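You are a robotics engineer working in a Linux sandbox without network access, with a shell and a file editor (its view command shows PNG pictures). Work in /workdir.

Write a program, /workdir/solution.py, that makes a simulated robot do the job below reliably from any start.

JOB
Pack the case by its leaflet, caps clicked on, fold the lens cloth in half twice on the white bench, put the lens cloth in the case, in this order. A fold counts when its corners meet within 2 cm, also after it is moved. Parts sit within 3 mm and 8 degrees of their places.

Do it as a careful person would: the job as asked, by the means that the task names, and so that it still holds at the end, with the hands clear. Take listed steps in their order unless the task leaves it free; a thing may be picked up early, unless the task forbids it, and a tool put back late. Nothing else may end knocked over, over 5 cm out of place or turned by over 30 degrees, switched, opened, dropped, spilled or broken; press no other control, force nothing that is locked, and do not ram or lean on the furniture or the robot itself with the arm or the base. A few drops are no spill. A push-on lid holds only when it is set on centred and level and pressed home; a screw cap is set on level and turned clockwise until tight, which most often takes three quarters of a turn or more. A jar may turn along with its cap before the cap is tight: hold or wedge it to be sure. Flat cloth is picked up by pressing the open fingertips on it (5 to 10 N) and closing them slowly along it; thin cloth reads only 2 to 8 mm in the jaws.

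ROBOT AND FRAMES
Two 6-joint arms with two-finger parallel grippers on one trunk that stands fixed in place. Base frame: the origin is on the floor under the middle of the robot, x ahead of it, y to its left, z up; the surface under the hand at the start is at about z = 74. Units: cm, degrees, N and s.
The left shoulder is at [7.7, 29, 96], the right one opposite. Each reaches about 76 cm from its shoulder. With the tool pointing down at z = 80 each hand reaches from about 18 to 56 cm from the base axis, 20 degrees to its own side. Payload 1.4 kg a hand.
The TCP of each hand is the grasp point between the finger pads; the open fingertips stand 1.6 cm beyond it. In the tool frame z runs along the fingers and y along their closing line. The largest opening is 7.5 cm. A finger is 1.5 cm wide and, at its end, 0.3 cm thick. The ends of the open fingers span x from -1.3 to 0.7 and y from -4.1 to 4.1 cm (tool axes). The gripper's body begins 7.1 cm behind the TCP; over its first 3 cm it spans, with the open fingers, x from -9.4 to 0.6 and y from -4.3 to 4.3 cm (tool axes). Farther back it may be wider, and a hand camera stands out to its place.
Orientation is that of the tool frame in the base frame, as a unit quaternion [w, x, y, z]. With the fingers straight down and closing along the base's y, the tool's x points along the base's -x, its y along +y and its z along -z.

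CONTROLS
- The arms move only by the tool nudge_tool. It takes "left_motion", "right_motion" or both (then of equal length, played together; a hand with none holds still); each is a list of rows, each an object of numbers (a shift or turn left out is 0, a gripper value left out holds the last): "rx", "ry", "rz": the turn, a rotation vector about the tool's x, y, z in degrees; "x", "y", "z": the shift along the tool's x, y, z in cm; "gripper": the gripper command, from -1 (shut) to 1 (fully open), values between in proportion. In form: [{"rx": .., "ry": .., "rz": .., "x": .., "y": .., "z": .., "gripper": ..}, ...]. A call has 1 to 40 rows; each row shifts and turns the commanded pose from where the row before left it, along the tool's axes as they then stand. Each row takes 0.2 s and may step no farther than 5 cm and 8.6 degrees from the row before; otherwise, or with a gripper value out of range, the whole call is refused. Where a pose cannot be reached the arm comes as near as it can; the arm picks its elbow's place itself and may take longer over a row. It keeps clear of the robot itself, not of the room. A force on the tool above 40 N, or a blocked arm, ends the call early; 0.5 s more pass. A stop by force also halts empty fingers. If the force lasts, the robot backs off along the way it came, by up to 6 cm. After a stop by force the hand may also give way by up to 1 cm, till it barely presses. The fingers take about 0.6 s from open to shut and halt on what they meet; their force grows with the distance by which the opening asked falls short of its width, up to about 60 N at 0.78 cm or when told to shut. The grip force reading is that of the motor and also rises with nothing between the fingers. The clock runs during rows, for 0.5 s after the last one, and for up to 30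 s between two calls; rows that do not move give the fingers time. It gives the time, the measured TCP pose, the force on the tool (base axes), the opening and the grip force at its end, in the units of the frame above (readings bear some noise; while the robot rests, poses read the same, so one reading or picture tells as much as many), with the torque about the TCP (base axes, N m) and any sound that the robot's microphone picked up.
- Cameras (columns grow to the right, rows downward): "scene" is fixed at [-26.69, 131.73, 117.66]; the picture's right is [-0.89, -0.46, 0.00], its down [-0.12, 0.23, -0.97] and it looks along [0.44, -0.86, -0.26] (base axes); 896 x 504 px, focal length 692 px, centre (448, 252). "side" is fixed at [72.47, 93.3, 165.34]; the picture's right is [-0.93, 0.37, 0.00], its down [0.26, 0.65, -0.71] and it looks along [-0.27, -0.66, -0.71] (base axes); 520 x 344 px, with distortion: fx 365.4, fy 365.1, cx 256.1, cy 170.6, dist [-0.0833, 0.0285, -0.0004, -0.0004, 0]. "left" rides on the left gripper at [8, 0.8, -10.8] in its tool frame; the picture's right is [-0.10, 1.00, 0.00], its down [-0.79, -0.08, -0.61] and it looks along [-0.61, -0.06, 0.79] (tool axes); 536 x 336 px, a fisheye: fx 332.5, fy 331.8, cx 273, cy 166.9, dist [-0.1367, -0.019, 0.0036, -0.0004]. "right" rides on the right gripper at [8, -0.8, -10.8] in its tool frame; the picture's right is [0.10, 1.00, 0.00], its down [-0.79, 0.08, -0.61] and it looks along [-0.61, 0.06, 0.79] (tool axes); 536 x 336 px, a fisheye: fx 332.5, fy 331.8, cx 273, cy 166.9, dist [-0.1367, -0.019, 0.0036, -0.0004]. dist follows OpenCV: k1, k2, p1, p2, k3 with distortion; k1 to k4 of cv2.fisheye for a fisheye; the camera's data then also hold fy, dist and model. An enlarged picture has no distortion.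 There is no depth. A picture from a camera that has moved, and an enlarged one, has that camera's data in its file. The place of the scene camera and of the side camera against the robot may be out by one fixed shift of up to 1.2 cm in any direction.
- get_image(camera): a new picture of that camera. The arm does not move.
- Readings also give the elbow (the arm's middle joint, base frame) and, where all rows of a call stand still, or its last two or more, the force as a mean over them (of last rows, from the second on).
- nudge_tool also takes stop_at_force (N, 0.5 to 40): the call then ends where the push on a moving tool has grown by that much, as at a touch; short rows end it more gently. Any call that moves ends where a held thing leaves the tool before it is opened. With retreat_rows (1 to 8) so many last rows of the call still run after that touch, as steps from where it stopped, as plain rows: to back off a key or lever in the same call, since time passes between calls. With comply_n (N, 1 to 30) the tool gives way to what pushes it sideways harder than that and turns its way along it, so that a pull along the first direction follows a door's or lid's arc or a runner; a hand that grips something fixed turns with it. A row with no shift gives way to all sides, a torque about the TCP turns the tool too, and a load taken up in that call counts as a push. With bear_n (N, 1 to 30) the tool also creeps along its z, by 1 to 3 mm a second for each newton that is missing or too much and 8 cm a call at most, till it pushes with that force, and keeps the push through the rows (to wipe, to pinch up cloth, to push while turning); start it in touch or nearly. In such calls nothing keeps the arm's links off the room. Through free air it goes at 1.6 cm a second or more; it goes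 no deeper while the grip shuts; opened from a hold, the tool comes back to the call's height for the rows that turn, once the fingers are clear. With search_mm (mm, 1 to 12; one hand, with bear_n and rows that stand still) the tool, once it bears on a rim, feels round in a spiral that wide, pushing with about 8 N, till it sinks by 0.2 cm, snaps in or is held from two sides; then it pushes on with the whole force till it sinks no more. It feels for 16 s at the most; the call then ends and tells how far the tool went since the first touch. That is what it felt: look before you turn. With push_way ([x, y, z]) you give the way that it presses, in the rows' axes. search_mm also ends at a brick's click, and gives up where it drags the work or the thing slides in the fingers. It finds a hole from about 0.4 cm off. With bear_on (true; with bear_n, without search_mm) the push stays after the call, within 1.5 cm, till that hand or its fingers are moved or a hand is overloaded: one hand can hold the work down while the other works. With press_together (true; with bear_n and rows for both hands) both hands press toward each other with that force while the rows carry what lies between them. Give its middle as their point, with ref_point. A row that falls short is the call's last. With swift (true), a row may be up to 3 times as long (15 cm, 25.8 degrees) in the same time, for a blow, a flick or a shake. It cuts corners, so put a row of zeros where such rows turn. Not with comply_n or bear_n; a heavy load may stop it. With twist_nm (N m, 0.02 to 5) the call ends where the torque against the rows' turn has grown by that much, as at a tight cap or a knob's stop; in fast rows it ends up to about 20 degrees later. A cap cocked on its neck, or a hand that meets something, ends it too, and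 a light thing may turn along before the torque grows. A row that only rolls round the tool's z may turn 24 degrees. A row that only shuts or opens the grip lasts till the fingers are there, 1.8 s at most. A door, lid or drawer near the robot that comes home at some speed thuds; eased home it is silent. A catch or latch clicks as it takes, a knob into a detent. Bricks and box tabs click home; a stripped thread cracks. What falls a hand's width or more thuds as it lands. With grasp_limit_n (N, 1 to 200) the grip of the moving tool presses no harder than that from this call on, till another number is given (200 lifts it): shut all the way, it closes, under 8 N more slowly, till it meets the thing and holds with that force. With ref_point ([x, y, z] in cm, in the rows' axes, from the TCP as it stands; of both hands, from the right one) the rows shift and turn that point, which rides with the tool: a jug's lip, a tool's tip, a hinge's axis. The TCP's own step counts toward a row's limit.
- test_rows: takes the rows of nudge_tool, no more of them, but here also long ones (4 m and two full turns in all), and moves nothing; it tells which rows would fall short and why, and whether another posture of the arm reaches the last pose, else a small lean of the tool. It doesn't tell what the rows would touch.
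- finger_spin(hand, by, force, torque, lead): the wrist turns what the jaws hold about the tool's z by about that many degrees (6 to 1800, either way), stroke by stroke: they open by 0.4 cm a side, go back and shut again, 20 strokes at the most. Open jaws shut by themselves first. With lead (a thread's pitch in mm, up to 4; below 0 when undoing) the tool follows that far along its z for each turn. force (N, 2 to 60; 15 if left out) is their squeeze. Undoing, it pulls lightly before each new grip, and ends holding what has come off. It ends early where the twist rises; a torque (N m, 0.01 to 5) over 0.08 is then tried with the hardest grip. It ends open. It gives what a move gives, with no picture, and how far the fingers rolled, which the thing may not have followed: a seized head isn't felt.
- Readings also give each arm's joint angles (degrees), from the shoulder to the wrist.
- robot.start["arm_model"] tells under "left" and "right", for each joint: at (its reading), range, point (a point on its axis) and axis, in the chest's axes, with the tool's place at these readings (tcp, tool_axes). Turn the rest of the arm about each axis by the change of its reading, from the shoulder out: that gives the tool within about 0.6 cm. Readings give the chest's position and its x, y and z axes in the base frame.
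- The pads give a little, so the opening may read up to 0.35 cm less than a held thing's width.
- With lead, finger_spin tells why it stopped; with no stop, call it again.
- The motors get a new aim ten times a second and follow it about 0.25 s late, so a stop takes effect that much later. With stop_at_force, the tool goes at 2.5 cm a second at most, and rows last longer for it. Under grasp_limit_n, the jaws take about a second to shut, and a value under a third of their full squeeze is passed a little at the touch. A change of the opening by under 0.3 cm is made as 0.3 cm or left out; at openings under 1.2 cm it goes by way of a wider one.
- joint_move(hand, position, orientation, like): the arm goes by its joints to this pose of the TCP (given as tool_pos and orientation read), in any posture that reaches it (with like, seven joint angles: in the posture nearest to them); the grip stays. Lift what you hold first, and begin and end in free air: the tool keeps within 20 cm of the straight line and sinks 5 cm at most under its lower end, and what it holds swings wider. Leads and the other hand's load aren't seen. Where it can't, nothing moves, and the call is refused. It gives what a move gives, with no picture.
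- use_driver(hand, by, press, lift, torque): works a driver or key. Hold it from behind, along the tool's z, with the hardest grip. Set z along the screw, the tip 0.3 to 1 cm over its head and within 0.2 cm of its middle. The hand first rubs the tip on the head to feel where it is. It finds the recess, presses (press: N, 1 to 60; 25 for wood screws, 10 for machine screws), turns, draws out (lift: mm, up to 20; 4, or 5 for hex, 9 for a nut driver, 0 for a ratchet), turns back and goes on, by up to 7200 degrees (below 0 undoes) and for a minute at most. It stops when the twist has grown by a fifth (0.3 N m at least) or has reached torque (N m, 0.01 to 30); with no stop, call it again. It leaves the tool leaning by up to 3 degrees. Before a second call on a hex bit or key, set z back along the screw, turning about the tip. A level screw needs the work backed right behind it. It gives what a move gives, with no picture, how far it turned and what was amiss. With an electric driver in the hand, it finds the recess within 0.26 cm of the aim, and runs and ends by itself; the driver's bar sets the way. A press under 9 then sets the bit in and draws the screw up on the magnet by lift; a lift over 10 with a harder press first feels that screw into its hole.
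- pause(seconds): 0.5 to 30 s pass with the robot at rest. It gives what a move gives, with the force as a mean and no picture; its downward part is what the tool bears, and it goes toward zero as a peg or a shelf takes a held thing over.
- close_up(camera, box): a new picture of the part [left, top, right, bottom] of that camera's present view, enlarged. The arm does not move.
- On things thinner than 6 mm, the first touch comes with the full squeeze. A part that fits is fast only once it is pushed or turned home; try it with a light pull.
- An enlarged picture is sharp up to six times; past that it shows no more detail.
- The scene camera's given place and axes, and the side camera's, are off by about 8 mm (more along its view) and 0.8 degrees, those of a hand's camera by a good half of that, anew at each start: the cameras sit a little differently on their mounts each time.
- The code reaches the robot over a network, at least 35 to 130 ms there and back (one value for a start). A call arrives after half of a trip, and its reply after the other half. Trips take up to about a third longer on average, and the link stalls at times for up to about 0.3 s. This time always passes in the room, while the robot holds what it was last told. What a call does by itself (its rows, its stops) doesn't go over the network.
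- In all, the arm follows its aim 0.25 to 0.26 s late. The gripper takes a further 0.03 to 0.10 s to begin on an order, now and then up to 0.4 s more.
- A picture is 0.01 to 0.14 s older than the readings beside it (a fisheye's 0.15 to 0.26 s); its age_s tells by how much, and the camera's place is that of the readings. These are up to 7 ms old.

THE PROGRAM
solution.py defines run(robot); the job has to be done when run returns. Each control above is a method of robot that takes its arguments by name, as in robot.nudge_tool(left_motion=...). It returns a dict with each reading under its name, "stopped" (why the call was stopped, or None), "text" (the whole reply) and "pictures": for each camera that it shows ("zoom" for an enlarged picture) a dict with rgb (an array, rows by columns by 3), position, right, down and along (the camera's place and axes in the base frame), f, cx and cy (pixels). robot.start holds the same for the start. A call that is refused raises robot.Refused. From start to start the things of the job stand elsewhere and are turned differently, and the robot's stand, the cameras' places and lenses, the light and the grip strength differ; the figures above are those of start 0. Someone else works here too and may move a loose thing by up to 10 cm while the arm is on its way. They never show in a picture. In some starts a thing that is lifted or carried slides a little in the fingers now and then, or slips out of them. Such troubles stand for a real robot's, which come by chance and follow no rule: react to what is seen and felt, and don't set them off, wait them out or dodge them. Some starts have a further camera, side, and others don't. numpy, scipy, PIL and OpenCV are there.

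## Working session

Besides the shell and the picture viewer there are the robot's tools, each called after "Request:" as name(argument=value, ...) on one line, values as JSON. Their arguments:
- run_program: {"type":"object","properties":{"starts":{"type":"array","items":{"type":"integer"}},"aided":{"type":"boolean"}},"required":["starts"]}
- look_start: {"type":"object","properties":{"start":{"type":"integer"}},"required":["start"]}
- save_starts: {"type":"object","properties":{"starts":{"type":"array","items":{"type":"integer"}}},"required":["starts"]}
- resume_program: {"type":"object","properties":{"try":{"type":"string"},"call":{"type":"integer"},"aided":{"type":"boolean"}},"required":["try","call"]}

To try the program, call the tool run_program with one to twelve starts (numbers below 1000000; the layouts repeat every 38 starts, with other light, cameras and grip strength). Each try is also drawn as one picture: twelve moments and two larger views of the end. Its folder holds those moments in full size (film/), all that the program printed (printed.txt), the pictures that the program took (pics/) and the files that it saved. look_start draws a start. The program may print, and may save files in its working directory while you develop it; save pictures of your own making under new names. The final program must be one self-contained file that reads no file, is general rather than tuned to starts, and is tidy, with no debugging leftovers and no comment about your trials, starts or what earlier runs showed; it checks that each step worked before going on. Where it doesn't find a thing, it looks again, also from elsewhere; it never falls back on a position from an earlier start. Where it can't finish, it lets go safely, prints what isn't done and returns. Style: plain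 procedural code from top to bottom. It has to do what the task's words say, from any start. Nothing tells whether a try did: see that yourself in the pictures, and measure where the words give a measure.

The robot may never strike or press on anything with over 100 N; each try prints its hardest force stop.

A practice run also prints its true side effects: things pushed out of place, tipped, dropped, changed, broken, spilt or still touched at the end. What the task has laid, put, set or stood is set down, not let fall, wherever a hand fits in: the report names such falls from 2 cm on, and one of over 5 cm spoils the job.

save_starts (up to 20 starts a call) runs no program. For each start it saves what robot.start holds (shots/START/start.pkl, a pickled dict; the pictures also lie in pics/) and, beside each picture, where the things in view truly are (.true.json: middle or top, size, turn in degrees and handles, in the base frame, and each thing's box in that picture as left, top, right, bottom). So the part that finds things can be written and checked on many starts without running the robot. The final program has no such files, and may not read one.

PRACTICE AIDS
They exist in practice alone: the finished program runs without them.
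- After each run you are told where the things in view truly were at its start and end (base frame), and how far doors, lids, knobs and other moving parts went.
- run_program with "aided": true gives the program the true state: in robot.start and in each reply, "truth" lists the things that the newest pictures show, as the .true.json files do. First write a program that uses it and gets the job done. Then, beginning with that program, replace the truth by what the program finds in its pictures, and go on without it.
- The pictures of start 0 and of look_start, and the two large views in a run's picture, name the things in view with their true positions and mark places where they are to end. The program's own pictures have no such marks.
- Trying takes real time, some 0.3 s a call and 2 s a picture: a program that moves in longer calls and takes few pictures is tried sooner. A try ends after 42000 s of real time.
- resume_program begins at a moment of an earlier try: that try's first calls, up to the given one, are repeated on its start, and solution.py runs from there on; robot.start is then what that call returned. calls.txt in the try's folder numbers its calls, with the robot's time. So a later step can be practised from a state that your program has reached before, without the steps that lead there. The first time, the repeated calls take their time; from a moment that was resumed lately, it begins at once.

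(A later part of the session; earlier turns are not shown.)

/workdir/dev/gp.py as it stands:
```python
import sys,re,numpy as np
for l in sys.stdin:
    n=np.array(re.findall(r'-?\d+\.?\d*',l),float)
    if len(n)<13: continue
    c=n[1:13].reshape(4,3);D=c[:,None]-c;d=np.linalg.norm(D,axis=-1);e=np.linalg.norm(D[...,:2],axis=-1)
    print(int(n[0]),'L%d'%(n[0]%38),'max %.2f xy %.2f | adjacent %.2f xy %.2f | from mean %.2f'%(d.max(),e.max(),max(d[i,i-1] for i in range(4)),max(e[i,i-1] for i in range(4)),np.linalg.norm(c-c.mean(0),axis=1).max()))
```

```bash
cd /workdir/dev; python3 gp.py <<E
4440 [[56.2, -28.8, 74.7], [55.6, -27.7, 75.7], [56.3, -28.1, 75.8], [56.8, -28.4, 74.6]]
4414 [[56.8, -28.3, 74.7], [57.3, -28.0, 75.8], [58.6, -28.3, 75.9], [57.5, -27.7, 74.6]]
4418 [[54.9, -20.7, 74.7], [55.5, -20.7, 74.9], [56.7, -21.5, 75.6], [55.5, -20.0, 74.6]]
4437 [[40.3, -23.2, 74.7], [40.7, -21.2, 75.7], [42.0, -21.9, 75.9], [40.9, -22.8, 74.6]]
4409 [[52.5, -23.9, 74.7], [52.6, -23.6, 75.1], [52.8, -22.3, 75.6], [53.6, -23.7, 74.6]]
4408 [[51.6, -26.7, 74.7], [51.5, -25.7, 75.5], [52.7, -26.3, 75.7], [52.2, -26.6, 74.6]]
4410 [[41.2, -28.0, 74.6], [41.3, -26.4, 75.5], [42.2, -26.8, 75.8], [42.0, -27.5, 74.6]]
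4411 [[44.6, -26.8, 74.7], [45.6, -25.4, 75.8], [46.1, -25.9, 75.6], [45.3, -26.2, 74.6]]
4427 [[42.2, -34.5, 74.7], [41.9, -33.1, 75.7], [42.9, -33.5, 75.8], [42.6, -33.9, 74.6]]
4432 [[45.1, -21.0, 74.7], [45.0, -20.2, 75.7], [45.6, -20.8, 76.0], [45.4, -20.9, 74.6]]
4415 [[50.2, -42.8, 74.7], [50.6, -43.1, 75.6], [51.8, -43.3, 74.9], [50.7, -41.9, 74.6]]
E
cp ../solution.py final_v2.py; cat p5.py p6.py
```

```text
4440 L32 max 1.77 xy 1.39 | adjacent 1.60 xy 1.25 | from mean 0.97
4414 L6 max 2.16 xy 1.80 | adjacent 1.81 xy 1.33 | from mean 1.26
4418 L10 max 2.17 xy 1.97 | adjacent 2.17 xy 1.92 | from mean 1.46
4437 L29 max 2.45 xy 2.14 | adjacent 2.27 xy 2.04 | from mean 1.28
4409 L1 max 1.90 xy 1.63 | adjacent 1.90 xy 1.61 | from mean 1.23
4408 L0 max 1.54 xy 1.34 | adjacent 1.36 xy 1.34 | from mean 0.91
4410 L2 max 1.97 xy 1.60 | adjacent 1.84 xy 1.60 | from mean 1.09
4411 L3 max 2.04 xy 1.75 | adjacent 2.04 xy 1.72 | from mean 1.18
4427 L19 max 1.75 xy 1.43 | adjacent 1.75 xy 1.43 | from mean 0.96
4432 L24 max 1.42 xy 0.85 | adjacent 1.42 xy 0.85 | from mean 0.82
4415 L7 max 1.81 xy 1.78 | adjacent 1.81 xy 1.78 | from mean 1.11
# ---------------------------------------------------------------- planning the packing

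ORDER = ('loupe', 'tin', 'blower', 'brush', 'cleaner', 'swab tube', 'tin cap', 'swab cap', 'cleaner cap')
# For each cap: the part it closes, the height of its seat on that part and the height of the neck's top.
CAP = {'tin cap': ('tin', 2.37, 3.2), 'swab cap': ('swab tube', 5.92, 6.86), 'cleaner cap': ('cleaner', 6.04, 7.04)}
# For each part: the radius where it is held, heights of the fingertips over its foot, and the squeeze (N).
HOLD = {'loupe': (1.8, (2.0,), 45), 'tin': (2.3, (1.5,), 45), 'blower': (2.25, (2.3, 3.0), 25),
        'brush': (1.1, (2.2, 3.0), 45), 'cleaner': (1.68, (2.6, 3.9), 40), 'swab tube': (1.28, (2.8, 4.1), 40),
        'tin cap': (2.4, (.2,), 35), 'swab cap': (1.39, (.25,), 35), 'cleaner cap': (1.44, (.5, 1.1), 35)}
PITCHES = (-42, -34, -10, 0, 10, 20, 28, 35, 41, 46, 50, 54, 58)
TURNS = np.array([twist([0, 0, 0, 0, 0, yaw]) for yaw in range(-180, 180, 10)])
EYE = np.array([8, 0, -10.8])       # the hand's camera in the tool frame


def goal_of(name):
    """Where a part belongs."""
    if name in CAP:
        return goal_of(CAP[name][0]) @ shift(z=CAP[name][1])
    return W['scene']['case'] @ shift(*POCKET[name][:2], CASE_FLOOR)


def hold_of(name, tip, pitch):
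    """The tool's pose in the frame of a part that it holds with its fingertips at this height."""
    s, c = np.sin(np.radians(pitch)), np.cos(np.radians(pitch))
    return tool([-(.9 if name in CAP or name == 'tin' else .5) * s, 0, tip + 1.6 * c + .75 * abs(s)], 0, pitch)


def hold_costs(hand, name, hold, frames, spare):
    """For each pose of the part, the least cost at which the hand holds it so, and the index of the turn for that."""
    poses = np.array(frames)[:, None] @ TURNS @ hold
    room = np.minimum(joint_room(hand, poses), joint_room(hand, shift(z=4) @ poses) + 2)
    cost = np.where((room > -4) & (poses[..., 2, 2] < -.45),
                    1.2 * np.exp(-room / 6) + 3 * (room < 0) + .001 * abs(joints_for(hand, poses)[..., 5]), np.inf)
    fine = np.isfinite(cost)
    if fine.any():
        body = np.vstack([hand_points(2 * HOLD[name][0] + spare), [(11.5, y, -21) for y in (-3.5, 0, 3.5)]])
        sight = placed_points(poses[fine], np.outer(np.linspace(.25, 1, 7), EYE - [0, 0, 4]))
        cost[fine] += (crowding(placed_points(poses[fine], body), [name])
                       + .6 * (floor_under(sight, 0, [name]) > sight[..., 2]).any(1))
    return cost.min(1), cost.argmin(1)


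def free_stands(name):
    """Poses in which the part could stand on the bench for a while."""
    places = apply(W['scene']['case'], grid_points(np.arange(-26, 7, 4), np.arange(-30, 27, 4), 0))
    return [shift(*p) for p in places[(floor_under(places, 5.5, [name]) == BENCH) & (places[:, 0] > W['front'] + 4)]
            if not len(W['cloth']) or cv2.pointPolygonTest(np.float32(W['cloth']), tuple(p[:2]), True) < -4]


def plan_move(name):
    """The hand, its hold, and the part's pose at both ends of the move: to its place, or to a stand on the way there."""
    holds = [(hand, hold_of(name, tip, pitch), .05 * (hand != W['active']) + (pitch - 12) ** 2 / 5000 + tip / 20
              + .3 * sum(miss[:2] == (name, hand) and abs(miss[2] - pitch) < 9 for miss in W['missed']))
             for hand in SIDE for tip in HOLD[name][1] for pitch in PITCHES]
    start, goal, extra = W['scene'][name], goal_of(name), np.array([h[2] for h in holds])

    def costs(frames, spare):
        return map(np.array, zip(*(hold_costs(hand, name, hold, frames, spare) for hand, hold, _ in holds)))

    (leave, leave_turn), (arrive, arrive_turn) = costs([start], 1.6), costs([goal], .7)
    i = (leave[:, 0] + arrive[:, 0] + extra).argmin()
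    cost, end = leave[i, 0] + arrive[i, 0], goal @ TURNS[arrive_turn[i, 0]]
    stands = free_stands(name) if cost > leave.min() + arrive.min() + .6 else []
    if stands:
        pause, pause_turn = costs(stands, 1.6)
        first, second = pause + leave + extra[:, None], pause + arrive + extra[:, None]
        k = (first.min(0) + second.min(0)).argmin()
        j, last = first[:, k].argmin(), second[:, k].argmin()
        by_stand = max(leave[j, 0], pause[j, k]) + max(arrive[last, 0], pause[last, k]) + .3
        if by_stand < cost:
            i, cost, end = j, by_stand, stands[k] @ TURNS[pause_turn[j, k]]
    if cost > 12:
        raise Trouble('no hand can bring the %s to its place' % name)
    return *holds[i][:2], start @ TURNS[leave_turn[i, 0]], end


def plan_stand(hand, name):
    """The best pose in which to stand the held part on the bench, as upright as the hand can have it."""
    pitch = heading(inv(W['grip']))[1]
    lean = twist([0, 0, 0, 0, pitch - np.clip(pitch, PITCHES[0], PITCHES[-2]), 0])
    lean[2, 3] = -apply(lean, part_points(name))[:, 2].min()
    stands = np.reshape(free_stands(name), (-1, 4, 4))
    cost, turn = hold_costs(hand, name, lean @ inv(W['grip']), stands, 1.6)
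    cost += norm(stands[:, :3, 3] - tool_now(hand)[:3, 3]) / 50
    return cheapest(zip(cost, stands @ TURNS[turn] @ lean), 'set the %s down' % name)[0]


# ---------------------------------------------------------------- packing

IN_FINGERS = np.array([.6, .25, .6, 2, 6, .001])
SWINGS = (0, 20, -20, 40, -40)
IN_CASE = np.array([.3, .3, .3, 6, 6, .001])
ASIDE = .15 * np.array([(0, 0), (0, 0), (-1, 0), (1, 0), (0, 1), (0, -1), (0, 0)])      # aims of the tries to set a part in


def look_at(hand, name, around=3):
    """A picture and a close look at a part. Other loose parts that the picture shows to be gone are forgotten."""
    view, half = look(hand), height_of(name) / 2
    for other, T in list(W['scene'].items()):
        if other not in (name, 'case') and T[2, 3] < BENCH + .3:
            _, share, count, _ = fit([view], other, T, ON_BENCH / 2, (1, .4, .15))
            if count > 30 and share < .3:
                note(('aim', 'gone', other))
                lose(other)
    return [view, close_look(view, apply(W['scene'][name], [0, 0, half - .5]), half + around)]


def follow_case(view):
    """If the view shows the case elsewhere, moves it there with its contents; tells whether it did."""
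    seen, case = see_case(view), W['scene']['case']
    off = np.zeros(6) if seen is None else between(case, seen[0]) * [1, 1, 0, 0, 0, 1]
    moved = norm(off[:2]) > 1.5 or abs(off[5]) > 3
    for name in ['case'] + [name for name in SHAPE if seated(name)] if moved else []:
        W['scene'][name] = case @ twist(off) @ inv(case) @ W['scene'][name]
    return moved


def watch(hand, name, held=()):
    """Views of a part from the hand and, if the case shows how they go together, one from the parked hand."""
    views = look_at(hand, name)
    aligned = align(views, held)
    if (not aligned or norm((views[0]['tool'] - tool_now(hand))[:3, 3]) > 1.2) and follow_case(look(OTHER[hand])):
        raise Trouble('the case has been moved')
    if aligned:
        far = look_at(OTHER[hand], name, 8)
        for view in far:
            view['other hand'] = views[0]['tool'], opening(hand)
        if align(far):
            return views + far[1:]
    return views


def find_again(name):
    """Seeks a part that is not where it was thought to be: first near there, then all over the bench."""
    places, views = ground_places(), []
    regions = [places[norm(places - W['lost'][name]) < 15]] if name in W['lost'] else []
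    for region, looks in zip(regions + [places], (3, 6) if regions else (7,)):
        targets = region[::1 + len(region) // 150] + [0, 0, 2]
        need = np.ones(len(targets))
        for k in range(looks):
            hand, T, worth = best_view(SIDE, targets, need)
            use(hand)
            travel(hand, T, FULL_OPEN)
            views.append(look(hand))
            align(views[-1:])
            need = need * (1 - .8 * worth)
            found = search_part(views[-3:], name, region) if k else None
            if found is not None:
                W['scene'][name] = found
                return
    raise Trouble('the %s is not to be found' % name)


def lose(name):
    if name in W['scene']:
        W['lost'][name] = np.r_[W['scene'].pop(name)[:2, 3], BENCH]


def holds(hand, name):
    return W['squeeze'][hand] < 200 and -1.5 < opening(hand) - 2 * HOLD[name][0] < .8 and opening(hand) > .5


def pick(hand, name, hold):
    """Takes a part with the hold and lifts it a little; tells whether it was there and came along."""
    width, planned = 2 * HOLD[name][0] + 2, W['scene'][name]
    above = planned @ hold @ shift(z=-np.clip((height_of(name) + 2.8 - hold[2, 3]) / -hold[2, 2], 5, 9))
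    cloud = apply(above, hand_points(width))
    travel(hand, shift(z=np.clip((floor_under(cloud, 1.2) + 1.2 - cloud[:, 2]).max(), 0, 8)) @ above, width)
    for rise, spread in ((1.0, .8), (0, .3)):
        spread = [spread, spread, .2, .001, .001, .001] if planned[2, 2] > .9999 else [spread] * 3 + [4, 4, .001]
        seen = see_part(look_at(hand, name), name, [W['scene'][name]], spread)
        if seen is None or norm(seen[:3, 3] - planned[:3, 3]) > 2:
            if rise:
                return False
            seen = W['scene'][name]
        W['scene'][name], T = seen, shift(z=rise) @ seen @ hold
        if rise:
            travel(hand, T)
        else:
            glide(hand, T, .5)
        settle(hand, T, within=(.3, .3, .3, 3, 3, 5) if rise else (.12, .12, .12, 1.2, 1.2, 5))
    note(('down', hand, name))
    W['grip'] = inv(tool_now(hand)) @ seen
    W['grip'][1, 3] = 0
    W['first grip'] = W['grip']
    W['squeeze'][hand] = HOLD[name][2]
    set_fingers(hand, [0, 0])
    if holds(hand, name):
        glide(hand, shift(z=2) @ tool_now(hand), .5)
    note(('up', hand, name))
    return holds(hand, name)


def see_held(hand, name, goal, swings=(0,)):
    """Finds how the part lies in the fingers. Gives its goal, moved by the arm's present error."""
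    if not holds(hand, name):
        raise Trouble('the %s slipped from the fingers' % name)
    W['scene'][name] = tool_now(hand) @ W['grip']
    views = watch(hand, name, [name])
    pads = views[0]['tool'] @ shift(z=1)
    guesses = [pads @ twist([0, 0, 0, 0, swing, 0]) @ inv(pads) @ W['scene'][name] @ shift(z=-slip)
               for swing in swings for slip in (0, 1)]
    seen = see_part(views, name, guesses, IN_FINGERS / (1 if len(views) > 2 else 2))
    if seen is None:
        raise Trouble('the %s is not seen in the fingers' % name)
    W['scene'][name], W['grip'] = seen, inv(views[0]['tool']) @ seen
    if name in CAP and goal[2, 3] > BENCH + 2:
        base = see_part(views, CAP[name][0], [goal_of(CAP[name][0])], [.2, .2, .1, 4, 4, .001])
        goal = goal if base is None else pose(goal[:3, :3], apply(base, [0, 0, CAP[name][1]]))
    note(('held', name, seen, goal, len(views)))
    return tool_now(hand) @ inv(views[0]['tool']) @ goal


def carry(hand, name, goal):
    """Brings the held part to a pose in free air."""
    travel(hand, goal @ inv(W['grip']), load=(name, apply(W['grip'], part_points(name))))


def hover(hand, goal, rise, within):
    """Brings the held part over the goal: first up or across, then down."""
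    miss = miss_of(hand, shift(z=rise) @ goal, W['grip'])
    if norm(miss[:2]) > .3 and abs(miss[2]) > .3:
        corner = shift(*-miss[:2], rise) if miss[2] > 0 else shift(z=rise - miss[2])
        settle(hand, corner @ goal, W['grip'], (.25, .25, .3, 4, 4, 8), 4)
    if miss[2] < -.8:
        glide(hand, shift(z=rise + .2) @ goal @ inv(W['grip']), .5)
    settle(hand, shift(z=rise) @ goal, W['grip'], (within, within, .2, 1.5, 1.5, 6))


def strain(hand, grip, forces):
    """By how many degrees each joint gives when the frame grip pushes with each force (base axes)."""
    now = tool_now(hand)
    lever = np.degrees(jacobian(hand, joints_for(hand, now), shift(*(now @ grip)[:3, 3]))[:3]) / 100
    return forces @ lever / STIFFNESS


def leads(hand, grip, forces):
    """By how much each joint's command has to lead for the frame grip to push with each force."""
    lead = strain(hand, grip, forces)
    return W['sag'][hand] + lead + SLACK * np.tanh(lead)


def press(hand, grip, force):
    """Pushes the frame grip straight down with the force."""
    start, end = joints_for(hand, W['command'][hand]), read_joints(hand) + leads(hand, grip, np.array([0, 0, -force]))
    return send({hand: [start + (end - start) * k for k in (.34, .67, 1, 1)]})


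def rub(hand, T, force, sideways):
    """Presses the held part down at the pose and pushes it round in all directions, so that it finds its way in."""
    k = np.arange(14)
    round_about = sideways * np.interp(k, [0, 2, 11, 13], [0, 1, 1, 0])[:, None] * direction(45 * k + 180) * [1, 1.4]
    forces = np.c_[(round_about + [.08 * force, 0]) @ T[:2, :2].T, -force * np.interp(k, [0, 2, 11, 13], [.3, 1, 1, .7])]
    return send({hand: motor_angles(hand, T @ inv(W['grip'])) + leads(hand, W['grip'], forces)})


def lower(hand, goal, entry, lean):
    """Lowers the held part step by step, but no farther than it follows. Gives its height over the goal."""
    for k, rise in enumerate(np.arange(entry - .3, -.75, -.45)):
        glide(hand, shift(z=rise) @ goal @ twist(lean * ([k < 1] * 3 + [k < 2] * 3)) @ inv(W['grip']), .25)
        left = -miss_of(hand, goal, W['grip'])[2]
        if left > rise + .5 or left < .15:
            break
    return left


def aim(hand, name, place, goal, spot, rise):
    """Brings the held part by sight over a spot near its goal. Gives the goal as last seen."""
    for _ in range(3):
        hover(hand, goal @ spot, rise, .15)
        goal = see_held(hand, name, place)
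        slid = between(inv(W['first grip']), inv(W['grip']))
        if norm(slid[:3]) > 1.8 or norm(slid[3:]) > 12:
            raise Trouble('the %s has slid in the fingers' % name)
        miss = miss_of(hand, goal @ spot, W['grip'])
        if norm(miss[:2]) < .25 and norm(miss[3:5]) < 3:
            break
    hover(hand, goal @ spot, rise, .1)
    return goal


def insert(hand, name, place):
    """Sets the held part into its pocket or onto its neck, edge first, and sees that it has gone in straight."""
    entry = CAP[name][2] - CAP[name][1] if name in CAP else FOAM_TOP - CASE_FLOOR
    over = height_of(CAP[name][0]) - CAP[name][1] if name in CAP else entry
    deep, lean = max(entry - .5, .55), np.array([-.25, 0, 0, 0, -4 if name in CAP else 4, 0])
    carry(hand, name, shift(z=over + 2) @ place)
    goal = see_held(hand, name, place, SWINGS)
    if norm(between(W['first grip'], W['grip'])[3:]) > 12:
        raise Trouble('the %s has swung in the fingers' % name)
    hover(hand, goal, over + .8, .2)
    for aside in ASIDE:
        goal = aim(hand, name, place, goal, shift(*aside) @ twist(lean), entry + .6)
        spot = goal @ shift(*aside)
        left = lower(hand, spot, entry, lean)
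        note(('tap', hand, name, goal))
        for sideways in (1, 1.8, 2.6):
            if left > deep and norm(miss_of(hand, spot, W['grip'])[:2]) < .45 and 'snap' not in W['heard']:
                rub(hand, shift(z=entry - .1) @ spot @ twist(lean * [0, 0, 0, 1, 1, 1]), 4, sideways)
                left = -miss_of(hand, goal, W['grip'])[2]
                note(('rub', hand, name, goal))
        if 'snap' in W['heard']:
            return
        if left < deep + .15:
            glide(hand, shift(z=-.3) @ goal @ inv(W['grip']), .25)
            goal = see_held(hand, name, place)
            miss = miss_of(hand, goal, W['grip'])
            note(('in', name, miss))
            if -miss[2] < deep and norm(miss[:2]) < .35 and norm(miss[3:5]) < 8:
                return
        press(hand, np.eye(4), 0)
        glide(hand, shift(z=entry + .8 + miss_of(hand, goal, W['grip'])[2]) @ tool_now(hand), .3)
    raise Trouble('the %s does not go in' % name)


def click_on(hand, name):
    """Presses a held cap harder and harder till it snaps on."""
    for force in range(4, 33, 4):
        if 'snap' in W['heard'] or not press(hand, W['grip'], force):
            break
    note(('clicked', name, force, W['heard']))
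    if 'snap' in W['heard']:
        W['clicked'].add(name)


def set_down(hand, name, place):
    """Stands the held part on the bench."""
    carry(hand, name, shift(z=2) @ place)
    try:
        place = see_held(hand, name, place, SWINGS)
    except Trouble:
        if not holds(hand, name):
            raise
    hover(hand, place, .7, .5)
    glide(hand, shift(z=-.6) @ place @ inv(W['grip']), .3)
    W['scene'][name] = shift(*(tool_now(hand) @ W['grip'])[:2, 3], BENCH)


def put_aside(hand, name):
    """Stands the held part on some free spot; tells whether it stayed in the fingers till there."""
    for _ in range(3):
        try:
            set_down(hand, name, plan_stand(hand, name))
            return True
        except Trouble:
            note(('trouble',))
            W['scene'][name] = tool_now(hand) @ W['grip']
            if not holds(hand, name):
                return False
            glide(hand, shift(z=3) @ tool_now(hand), 1)
    foot = apply(tool_now(hand) @ W['grip'], part_points(name))
    glide(hand, shift(z=(floor_under(foot, 0, [name]) - foot[:, 2]).max()) @ tool_now(hand), .5)
    return False


def let_go(hand, name):
    """Eases the arm, opens the fingers as far as there is room and lifts them off the part."""
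    press(hand, np.eye(4), 0)
    T, widths = tool_now(hand), 2 * HOLD[name][0] + np.array([.9, 1.4, 2])
    costs = np.array([crowding(apply(T, hand_points(width)), [name]) for width in widths])
    set_fingers(hand, [widths[costs <= costs[0] + .1].max()] * 2)
    W['squeeze'][hand] = 200
    glide(hand, T @ shift(z=-np.clip((W['scene'][name][2, 3] + height_of(name) + 2.5 - T[2, 3]) / -T[2, 2], 5, 8)), 1)


def seated(name):
    if name not in W['scene'] or name in CAP and name not in W['clicked']:
        return False
    off = between(goal_of(name), W['scene'][name])
    return norm(off[:2]) < .4 and abs(off[2]) < .25 and norm(off[3:5]) < 6.5


def review(hand, name):
    """Looks whether the part just put in, and those before it, sit in their places."""
    W['scene'][name] = goal_of(name)
    views = watch(hand, name)
    for other in ORDER:
        if other == name or seated(other) or other in W['clicked'] and other not in W['scene']:
            goal = goal_of(other)
            _, share, count, _ = fit(views, other, goal, IN_CASE / 6, (.15, .1))
            note(('review', other, share, count))
            W['scene'][other] = goal
            if other == name or share < .6 and count > 60:
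                guesses = [goal @ twist([0, 0, rise, *tilt * direction(way), 0])
                           for rise, tilt in ((.7, 20), (1, 45)) for way in range(0, 360, 60)]
                seen = see_part(views, other, [goal, goal @ shift(z=1.3)] + guesses, IN_CASE)
                note(('seat', other, seen))
                if seen is None:
                    lose(other)
                else:
                    W['scene'][other] = seen


def move_part(name):
    """Takes a part to its place or nearer to it. If that goes amiss, it is stood on the bench or sought anew."""
    for cap in W['clicked']:
        if CAP[cap][0] == name:
            W['scene'].pop(cap, None)
    hand, hold, W['scene'][name], end = plan_move(name)
    use(hand)
    W['heard'], there = '', False
    try:
        there = pick(hand, name, hold)
        if not there:
            raise Trouble('the %s was not taken' % name)
        if end[2, 3] > BENCH:
            insert(hand, name, end)
            if name in CAP:
                click_on(hand, name)
        else:
            set_down(hand, name, end)
    except Trouble:
        note(('trouble',))
        W['missed'].append((name, hand, heading(hold)[1]))
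        if holds(hand, name):
            there = put_aside(hand, name)
        elif W['squeeze'][hand] < 200:
            there, W['scene'][name] = False, tool_now(hand) @ W['grip']
    let_go(hand, name)
    if norm((W['scene'][name] - goal_of(name))[:2, 3]) < 1.5:
        review(hand, name)
    elif not there:
        lose(name)


def pack_case():
    """Puts the parts in and the caps on, in the leaflet's order, till all are seen in their places."""
    tries = dict.fromkeys(ORDER, 0)
    while not all(map(seated, ORDER)):
        unplaced = [name for name in ORDER if not seated(name)]
        name = next((name for name in unplaced if name not in {*W['scene'], *W['clicked']} and tries[name] < 3), unplaced[0])
        tries[name] += 1
        if tries[name] > 14:
            raise Trouble('the %s does not get into its place' % name)
        try:
            if name in W['scene']:
                move_part(name)
            else:
                find_again(name)
        except Trouble:
            note(('trouble',))
            tries[name] += 2
            lose(name)
            back_off()
```

View /workdir/runs/122_start4433/film.png

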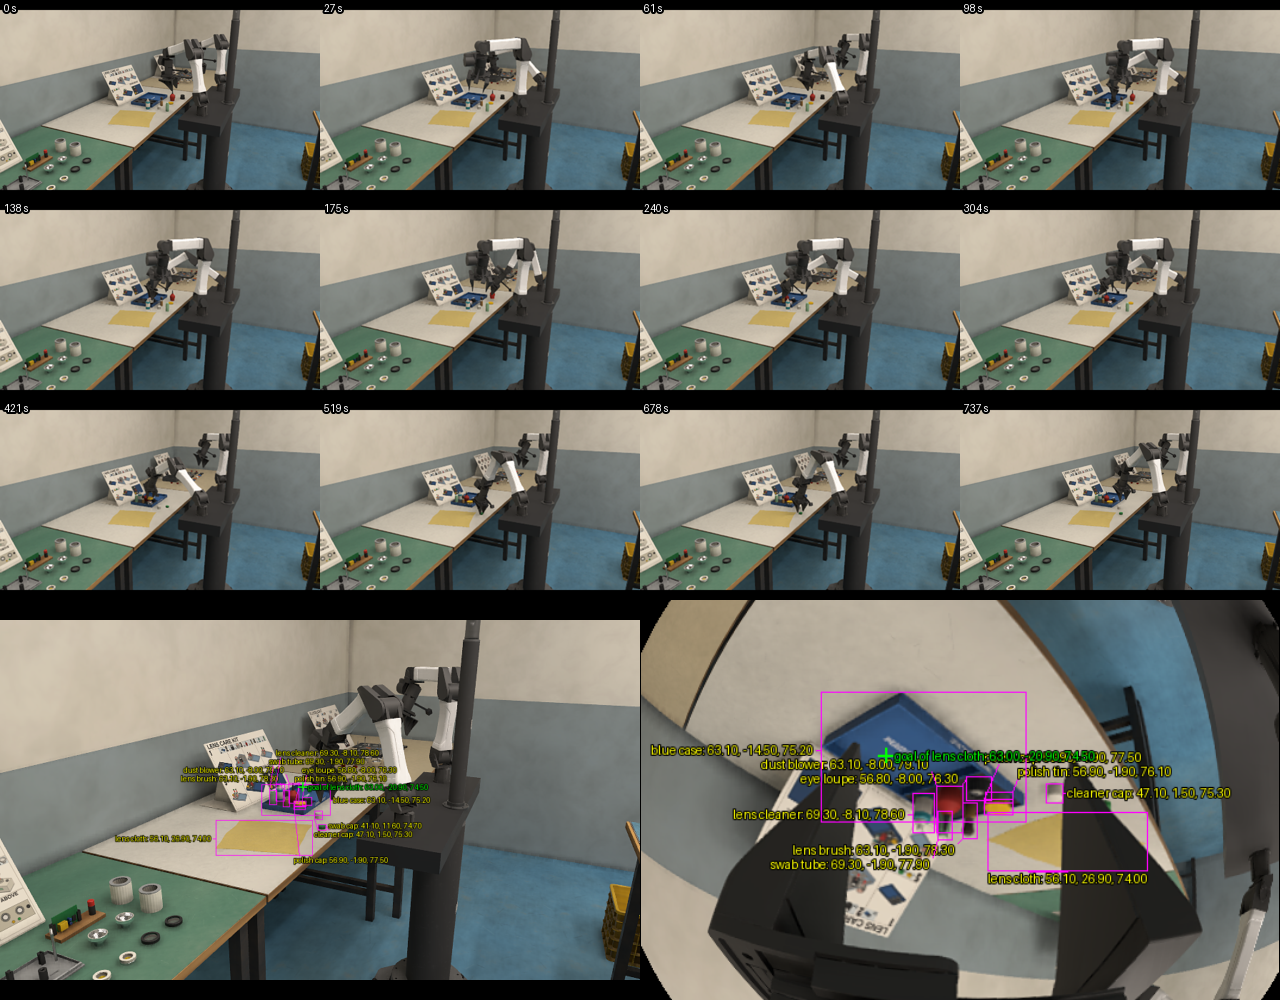

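```bash
cd /workdir/runs/122_start4433; ls; ls pics | wc -l; ls pics | grep png | tail -150 | tr '\n' ' '; head -5 calls.txt | cut -c1-300; cat /workdir/dev/pk2.py; cat /workdir/dev/z2.py | head -80
```

```text
calls.txt
film
film.png
pics
printed.txt
solution.py
558
358_left.png 359_zoom.png 363_left.png 364_zoom.png 366_left.png 367_zoom.png 373_left.png 374_zoom.png 375_right.png 376_zoom.png 387_left.png 388_zoom.png 389_right.png 390_zoom.png 403_left.png 404_zoom.png 405_right.png 406_zoom.png 411_left.png 412_zoom.png 413_right.png 414_zoom.png 416_left.png 417_zoom.png 420_left.png 421_zoom.png 429_left.png 430_zoom.png 431_right.png 433_zoom.png 448_left.png 449_zoom.png 450_right.png 451_zoom.png 457_left.png 458_zoom.png 459_right.png 460_zoom.png 468_left.png 469_zoom.png 470_right.png 471_zoom.png 473_left.png 474_zoom.png 478_left.png 479_zoom.png 486_left.png 487_zoom.png 488_right.png 489_zoom.png 497_left.png 498_zoom.png 500_left.png 501_zoom.png 507_left.png 508_zoom.png 509_right.png 510_zoom.png 518_left.png 519_zoom.png 521_left.png 522_zoom.png 530_left.png 531_zoom.png 532_right.png 533_zoom.png 543_left.png 544_zoom.png 546_left.png 547_zoom.png 552_left.png 553_zoom.png 554_right.png 555_zoom.png 562_left.png 563_zoom.png 565_left.png 566_zoom.png 572_left.png 573_zoom.png 574_right.png 575_zoom.png 582_left.png 583_zoom.png 585_left.png 586_zoom.png 591_left.png 592_zoom.png 593_right.png 594_zoom.png 602_left.png 603_zoom.png 605_left.png 606_zoom.png 611_left.png 612_zoom.png 613_right.png 614_zoom.png 623_left.png 624_zoom.png 626_left.png 627_zoom.png 633_left.png 634_zoom.png 635_right.png 636_zoom.png 645_left.png 646_zoom.png 648_left.png 649_zoom.png 654_left.png 655_zoom.png 656_right.png 663_left.png 664_zoom.png 666_left.png 667_zoom.png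 673_left.png 674_zoom.png 675_right.png 676_zoom.png 685_left.png 686_zoom.png 688_left.png 689_zoom.png 697_left.png 698_zoom.png 699_right.png 707_left.png 708_zoom.png 711_left.png 712_zoom.png 719_left.png 720_zoom.png 721_right.png 722_zoom.png 730_left.png 731_zoom.png 734_left.png 735_zoom.png 742_left.png 743_zoom.png 744_right.png 753_left.png 754_zoom.png 756_left.png 757_zoom.png 762_left.png 763_zoom.png 764_right.png 1 0.9 s joint_move
2 2.3 s joint_move
3 6.8 s nudge_tool
4 8.2 s nudge_tool
5 8.3 s get_image
import cv2,glob,sys,numpy as np
I=[]
for d in sorted(glob.glob('/workdir/runs/%s_*'%sys.argv[1])):
    F=sorted(glob.glob(d+'/pics/*t.png'),key=lambda f:int(f.split('/')[-1].split('_')[0]))[::-1]
    for f in F:
        im=cv2.imread(f);h=cv2.cvtColor(im,cv2.COLOR_BGR2HSV);m=(h[...,0]>17)&(h[...,0]<35)&(h[...,1]>120)
        n,l,st,c=cv2.connectedComponentsWithStats(m.astype(np.uint8))
        if n>1 and st[1:,4].max()>1500: break
    x,y,w,hh,_=st[1+st[1:,4].argmax()];r=max(w,hh)*.56
    o=cv2.warpAffine(im,np.array([[150/r,0,150-150/r*(x+w/2)],[0,150/r,150-150/r*(y+hh/2)]]),(300,300),flags=cv2.INTER_CUBIC);cv2.putText(o,d[-4:],(2,14),0,.5,(0,0,255),1);I.append(o)
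I+=[I[0]*0]*(-len(I)%4)
cv2.imwrite('/workdir/v/a.png',np.vstack([np.hstack(I[i:i+4]) for i in range(0,len(I),4)]))

_run=run
VAR={}
def run(robot):
    globals().update(VAR.get(START,{}))
    if START in VAR: print(VAR[START])
    try: _run(robot)
    except Exception: log(traceback.format_exc());print('CRASH',traceback.format_exc()[-200:])
    log('END',len(CALLS),W['reply']['time_s'],round(time.time()-T0))
    if 'truth' in robot.start and not MOCK: verdict();st('end')
    dump()
```

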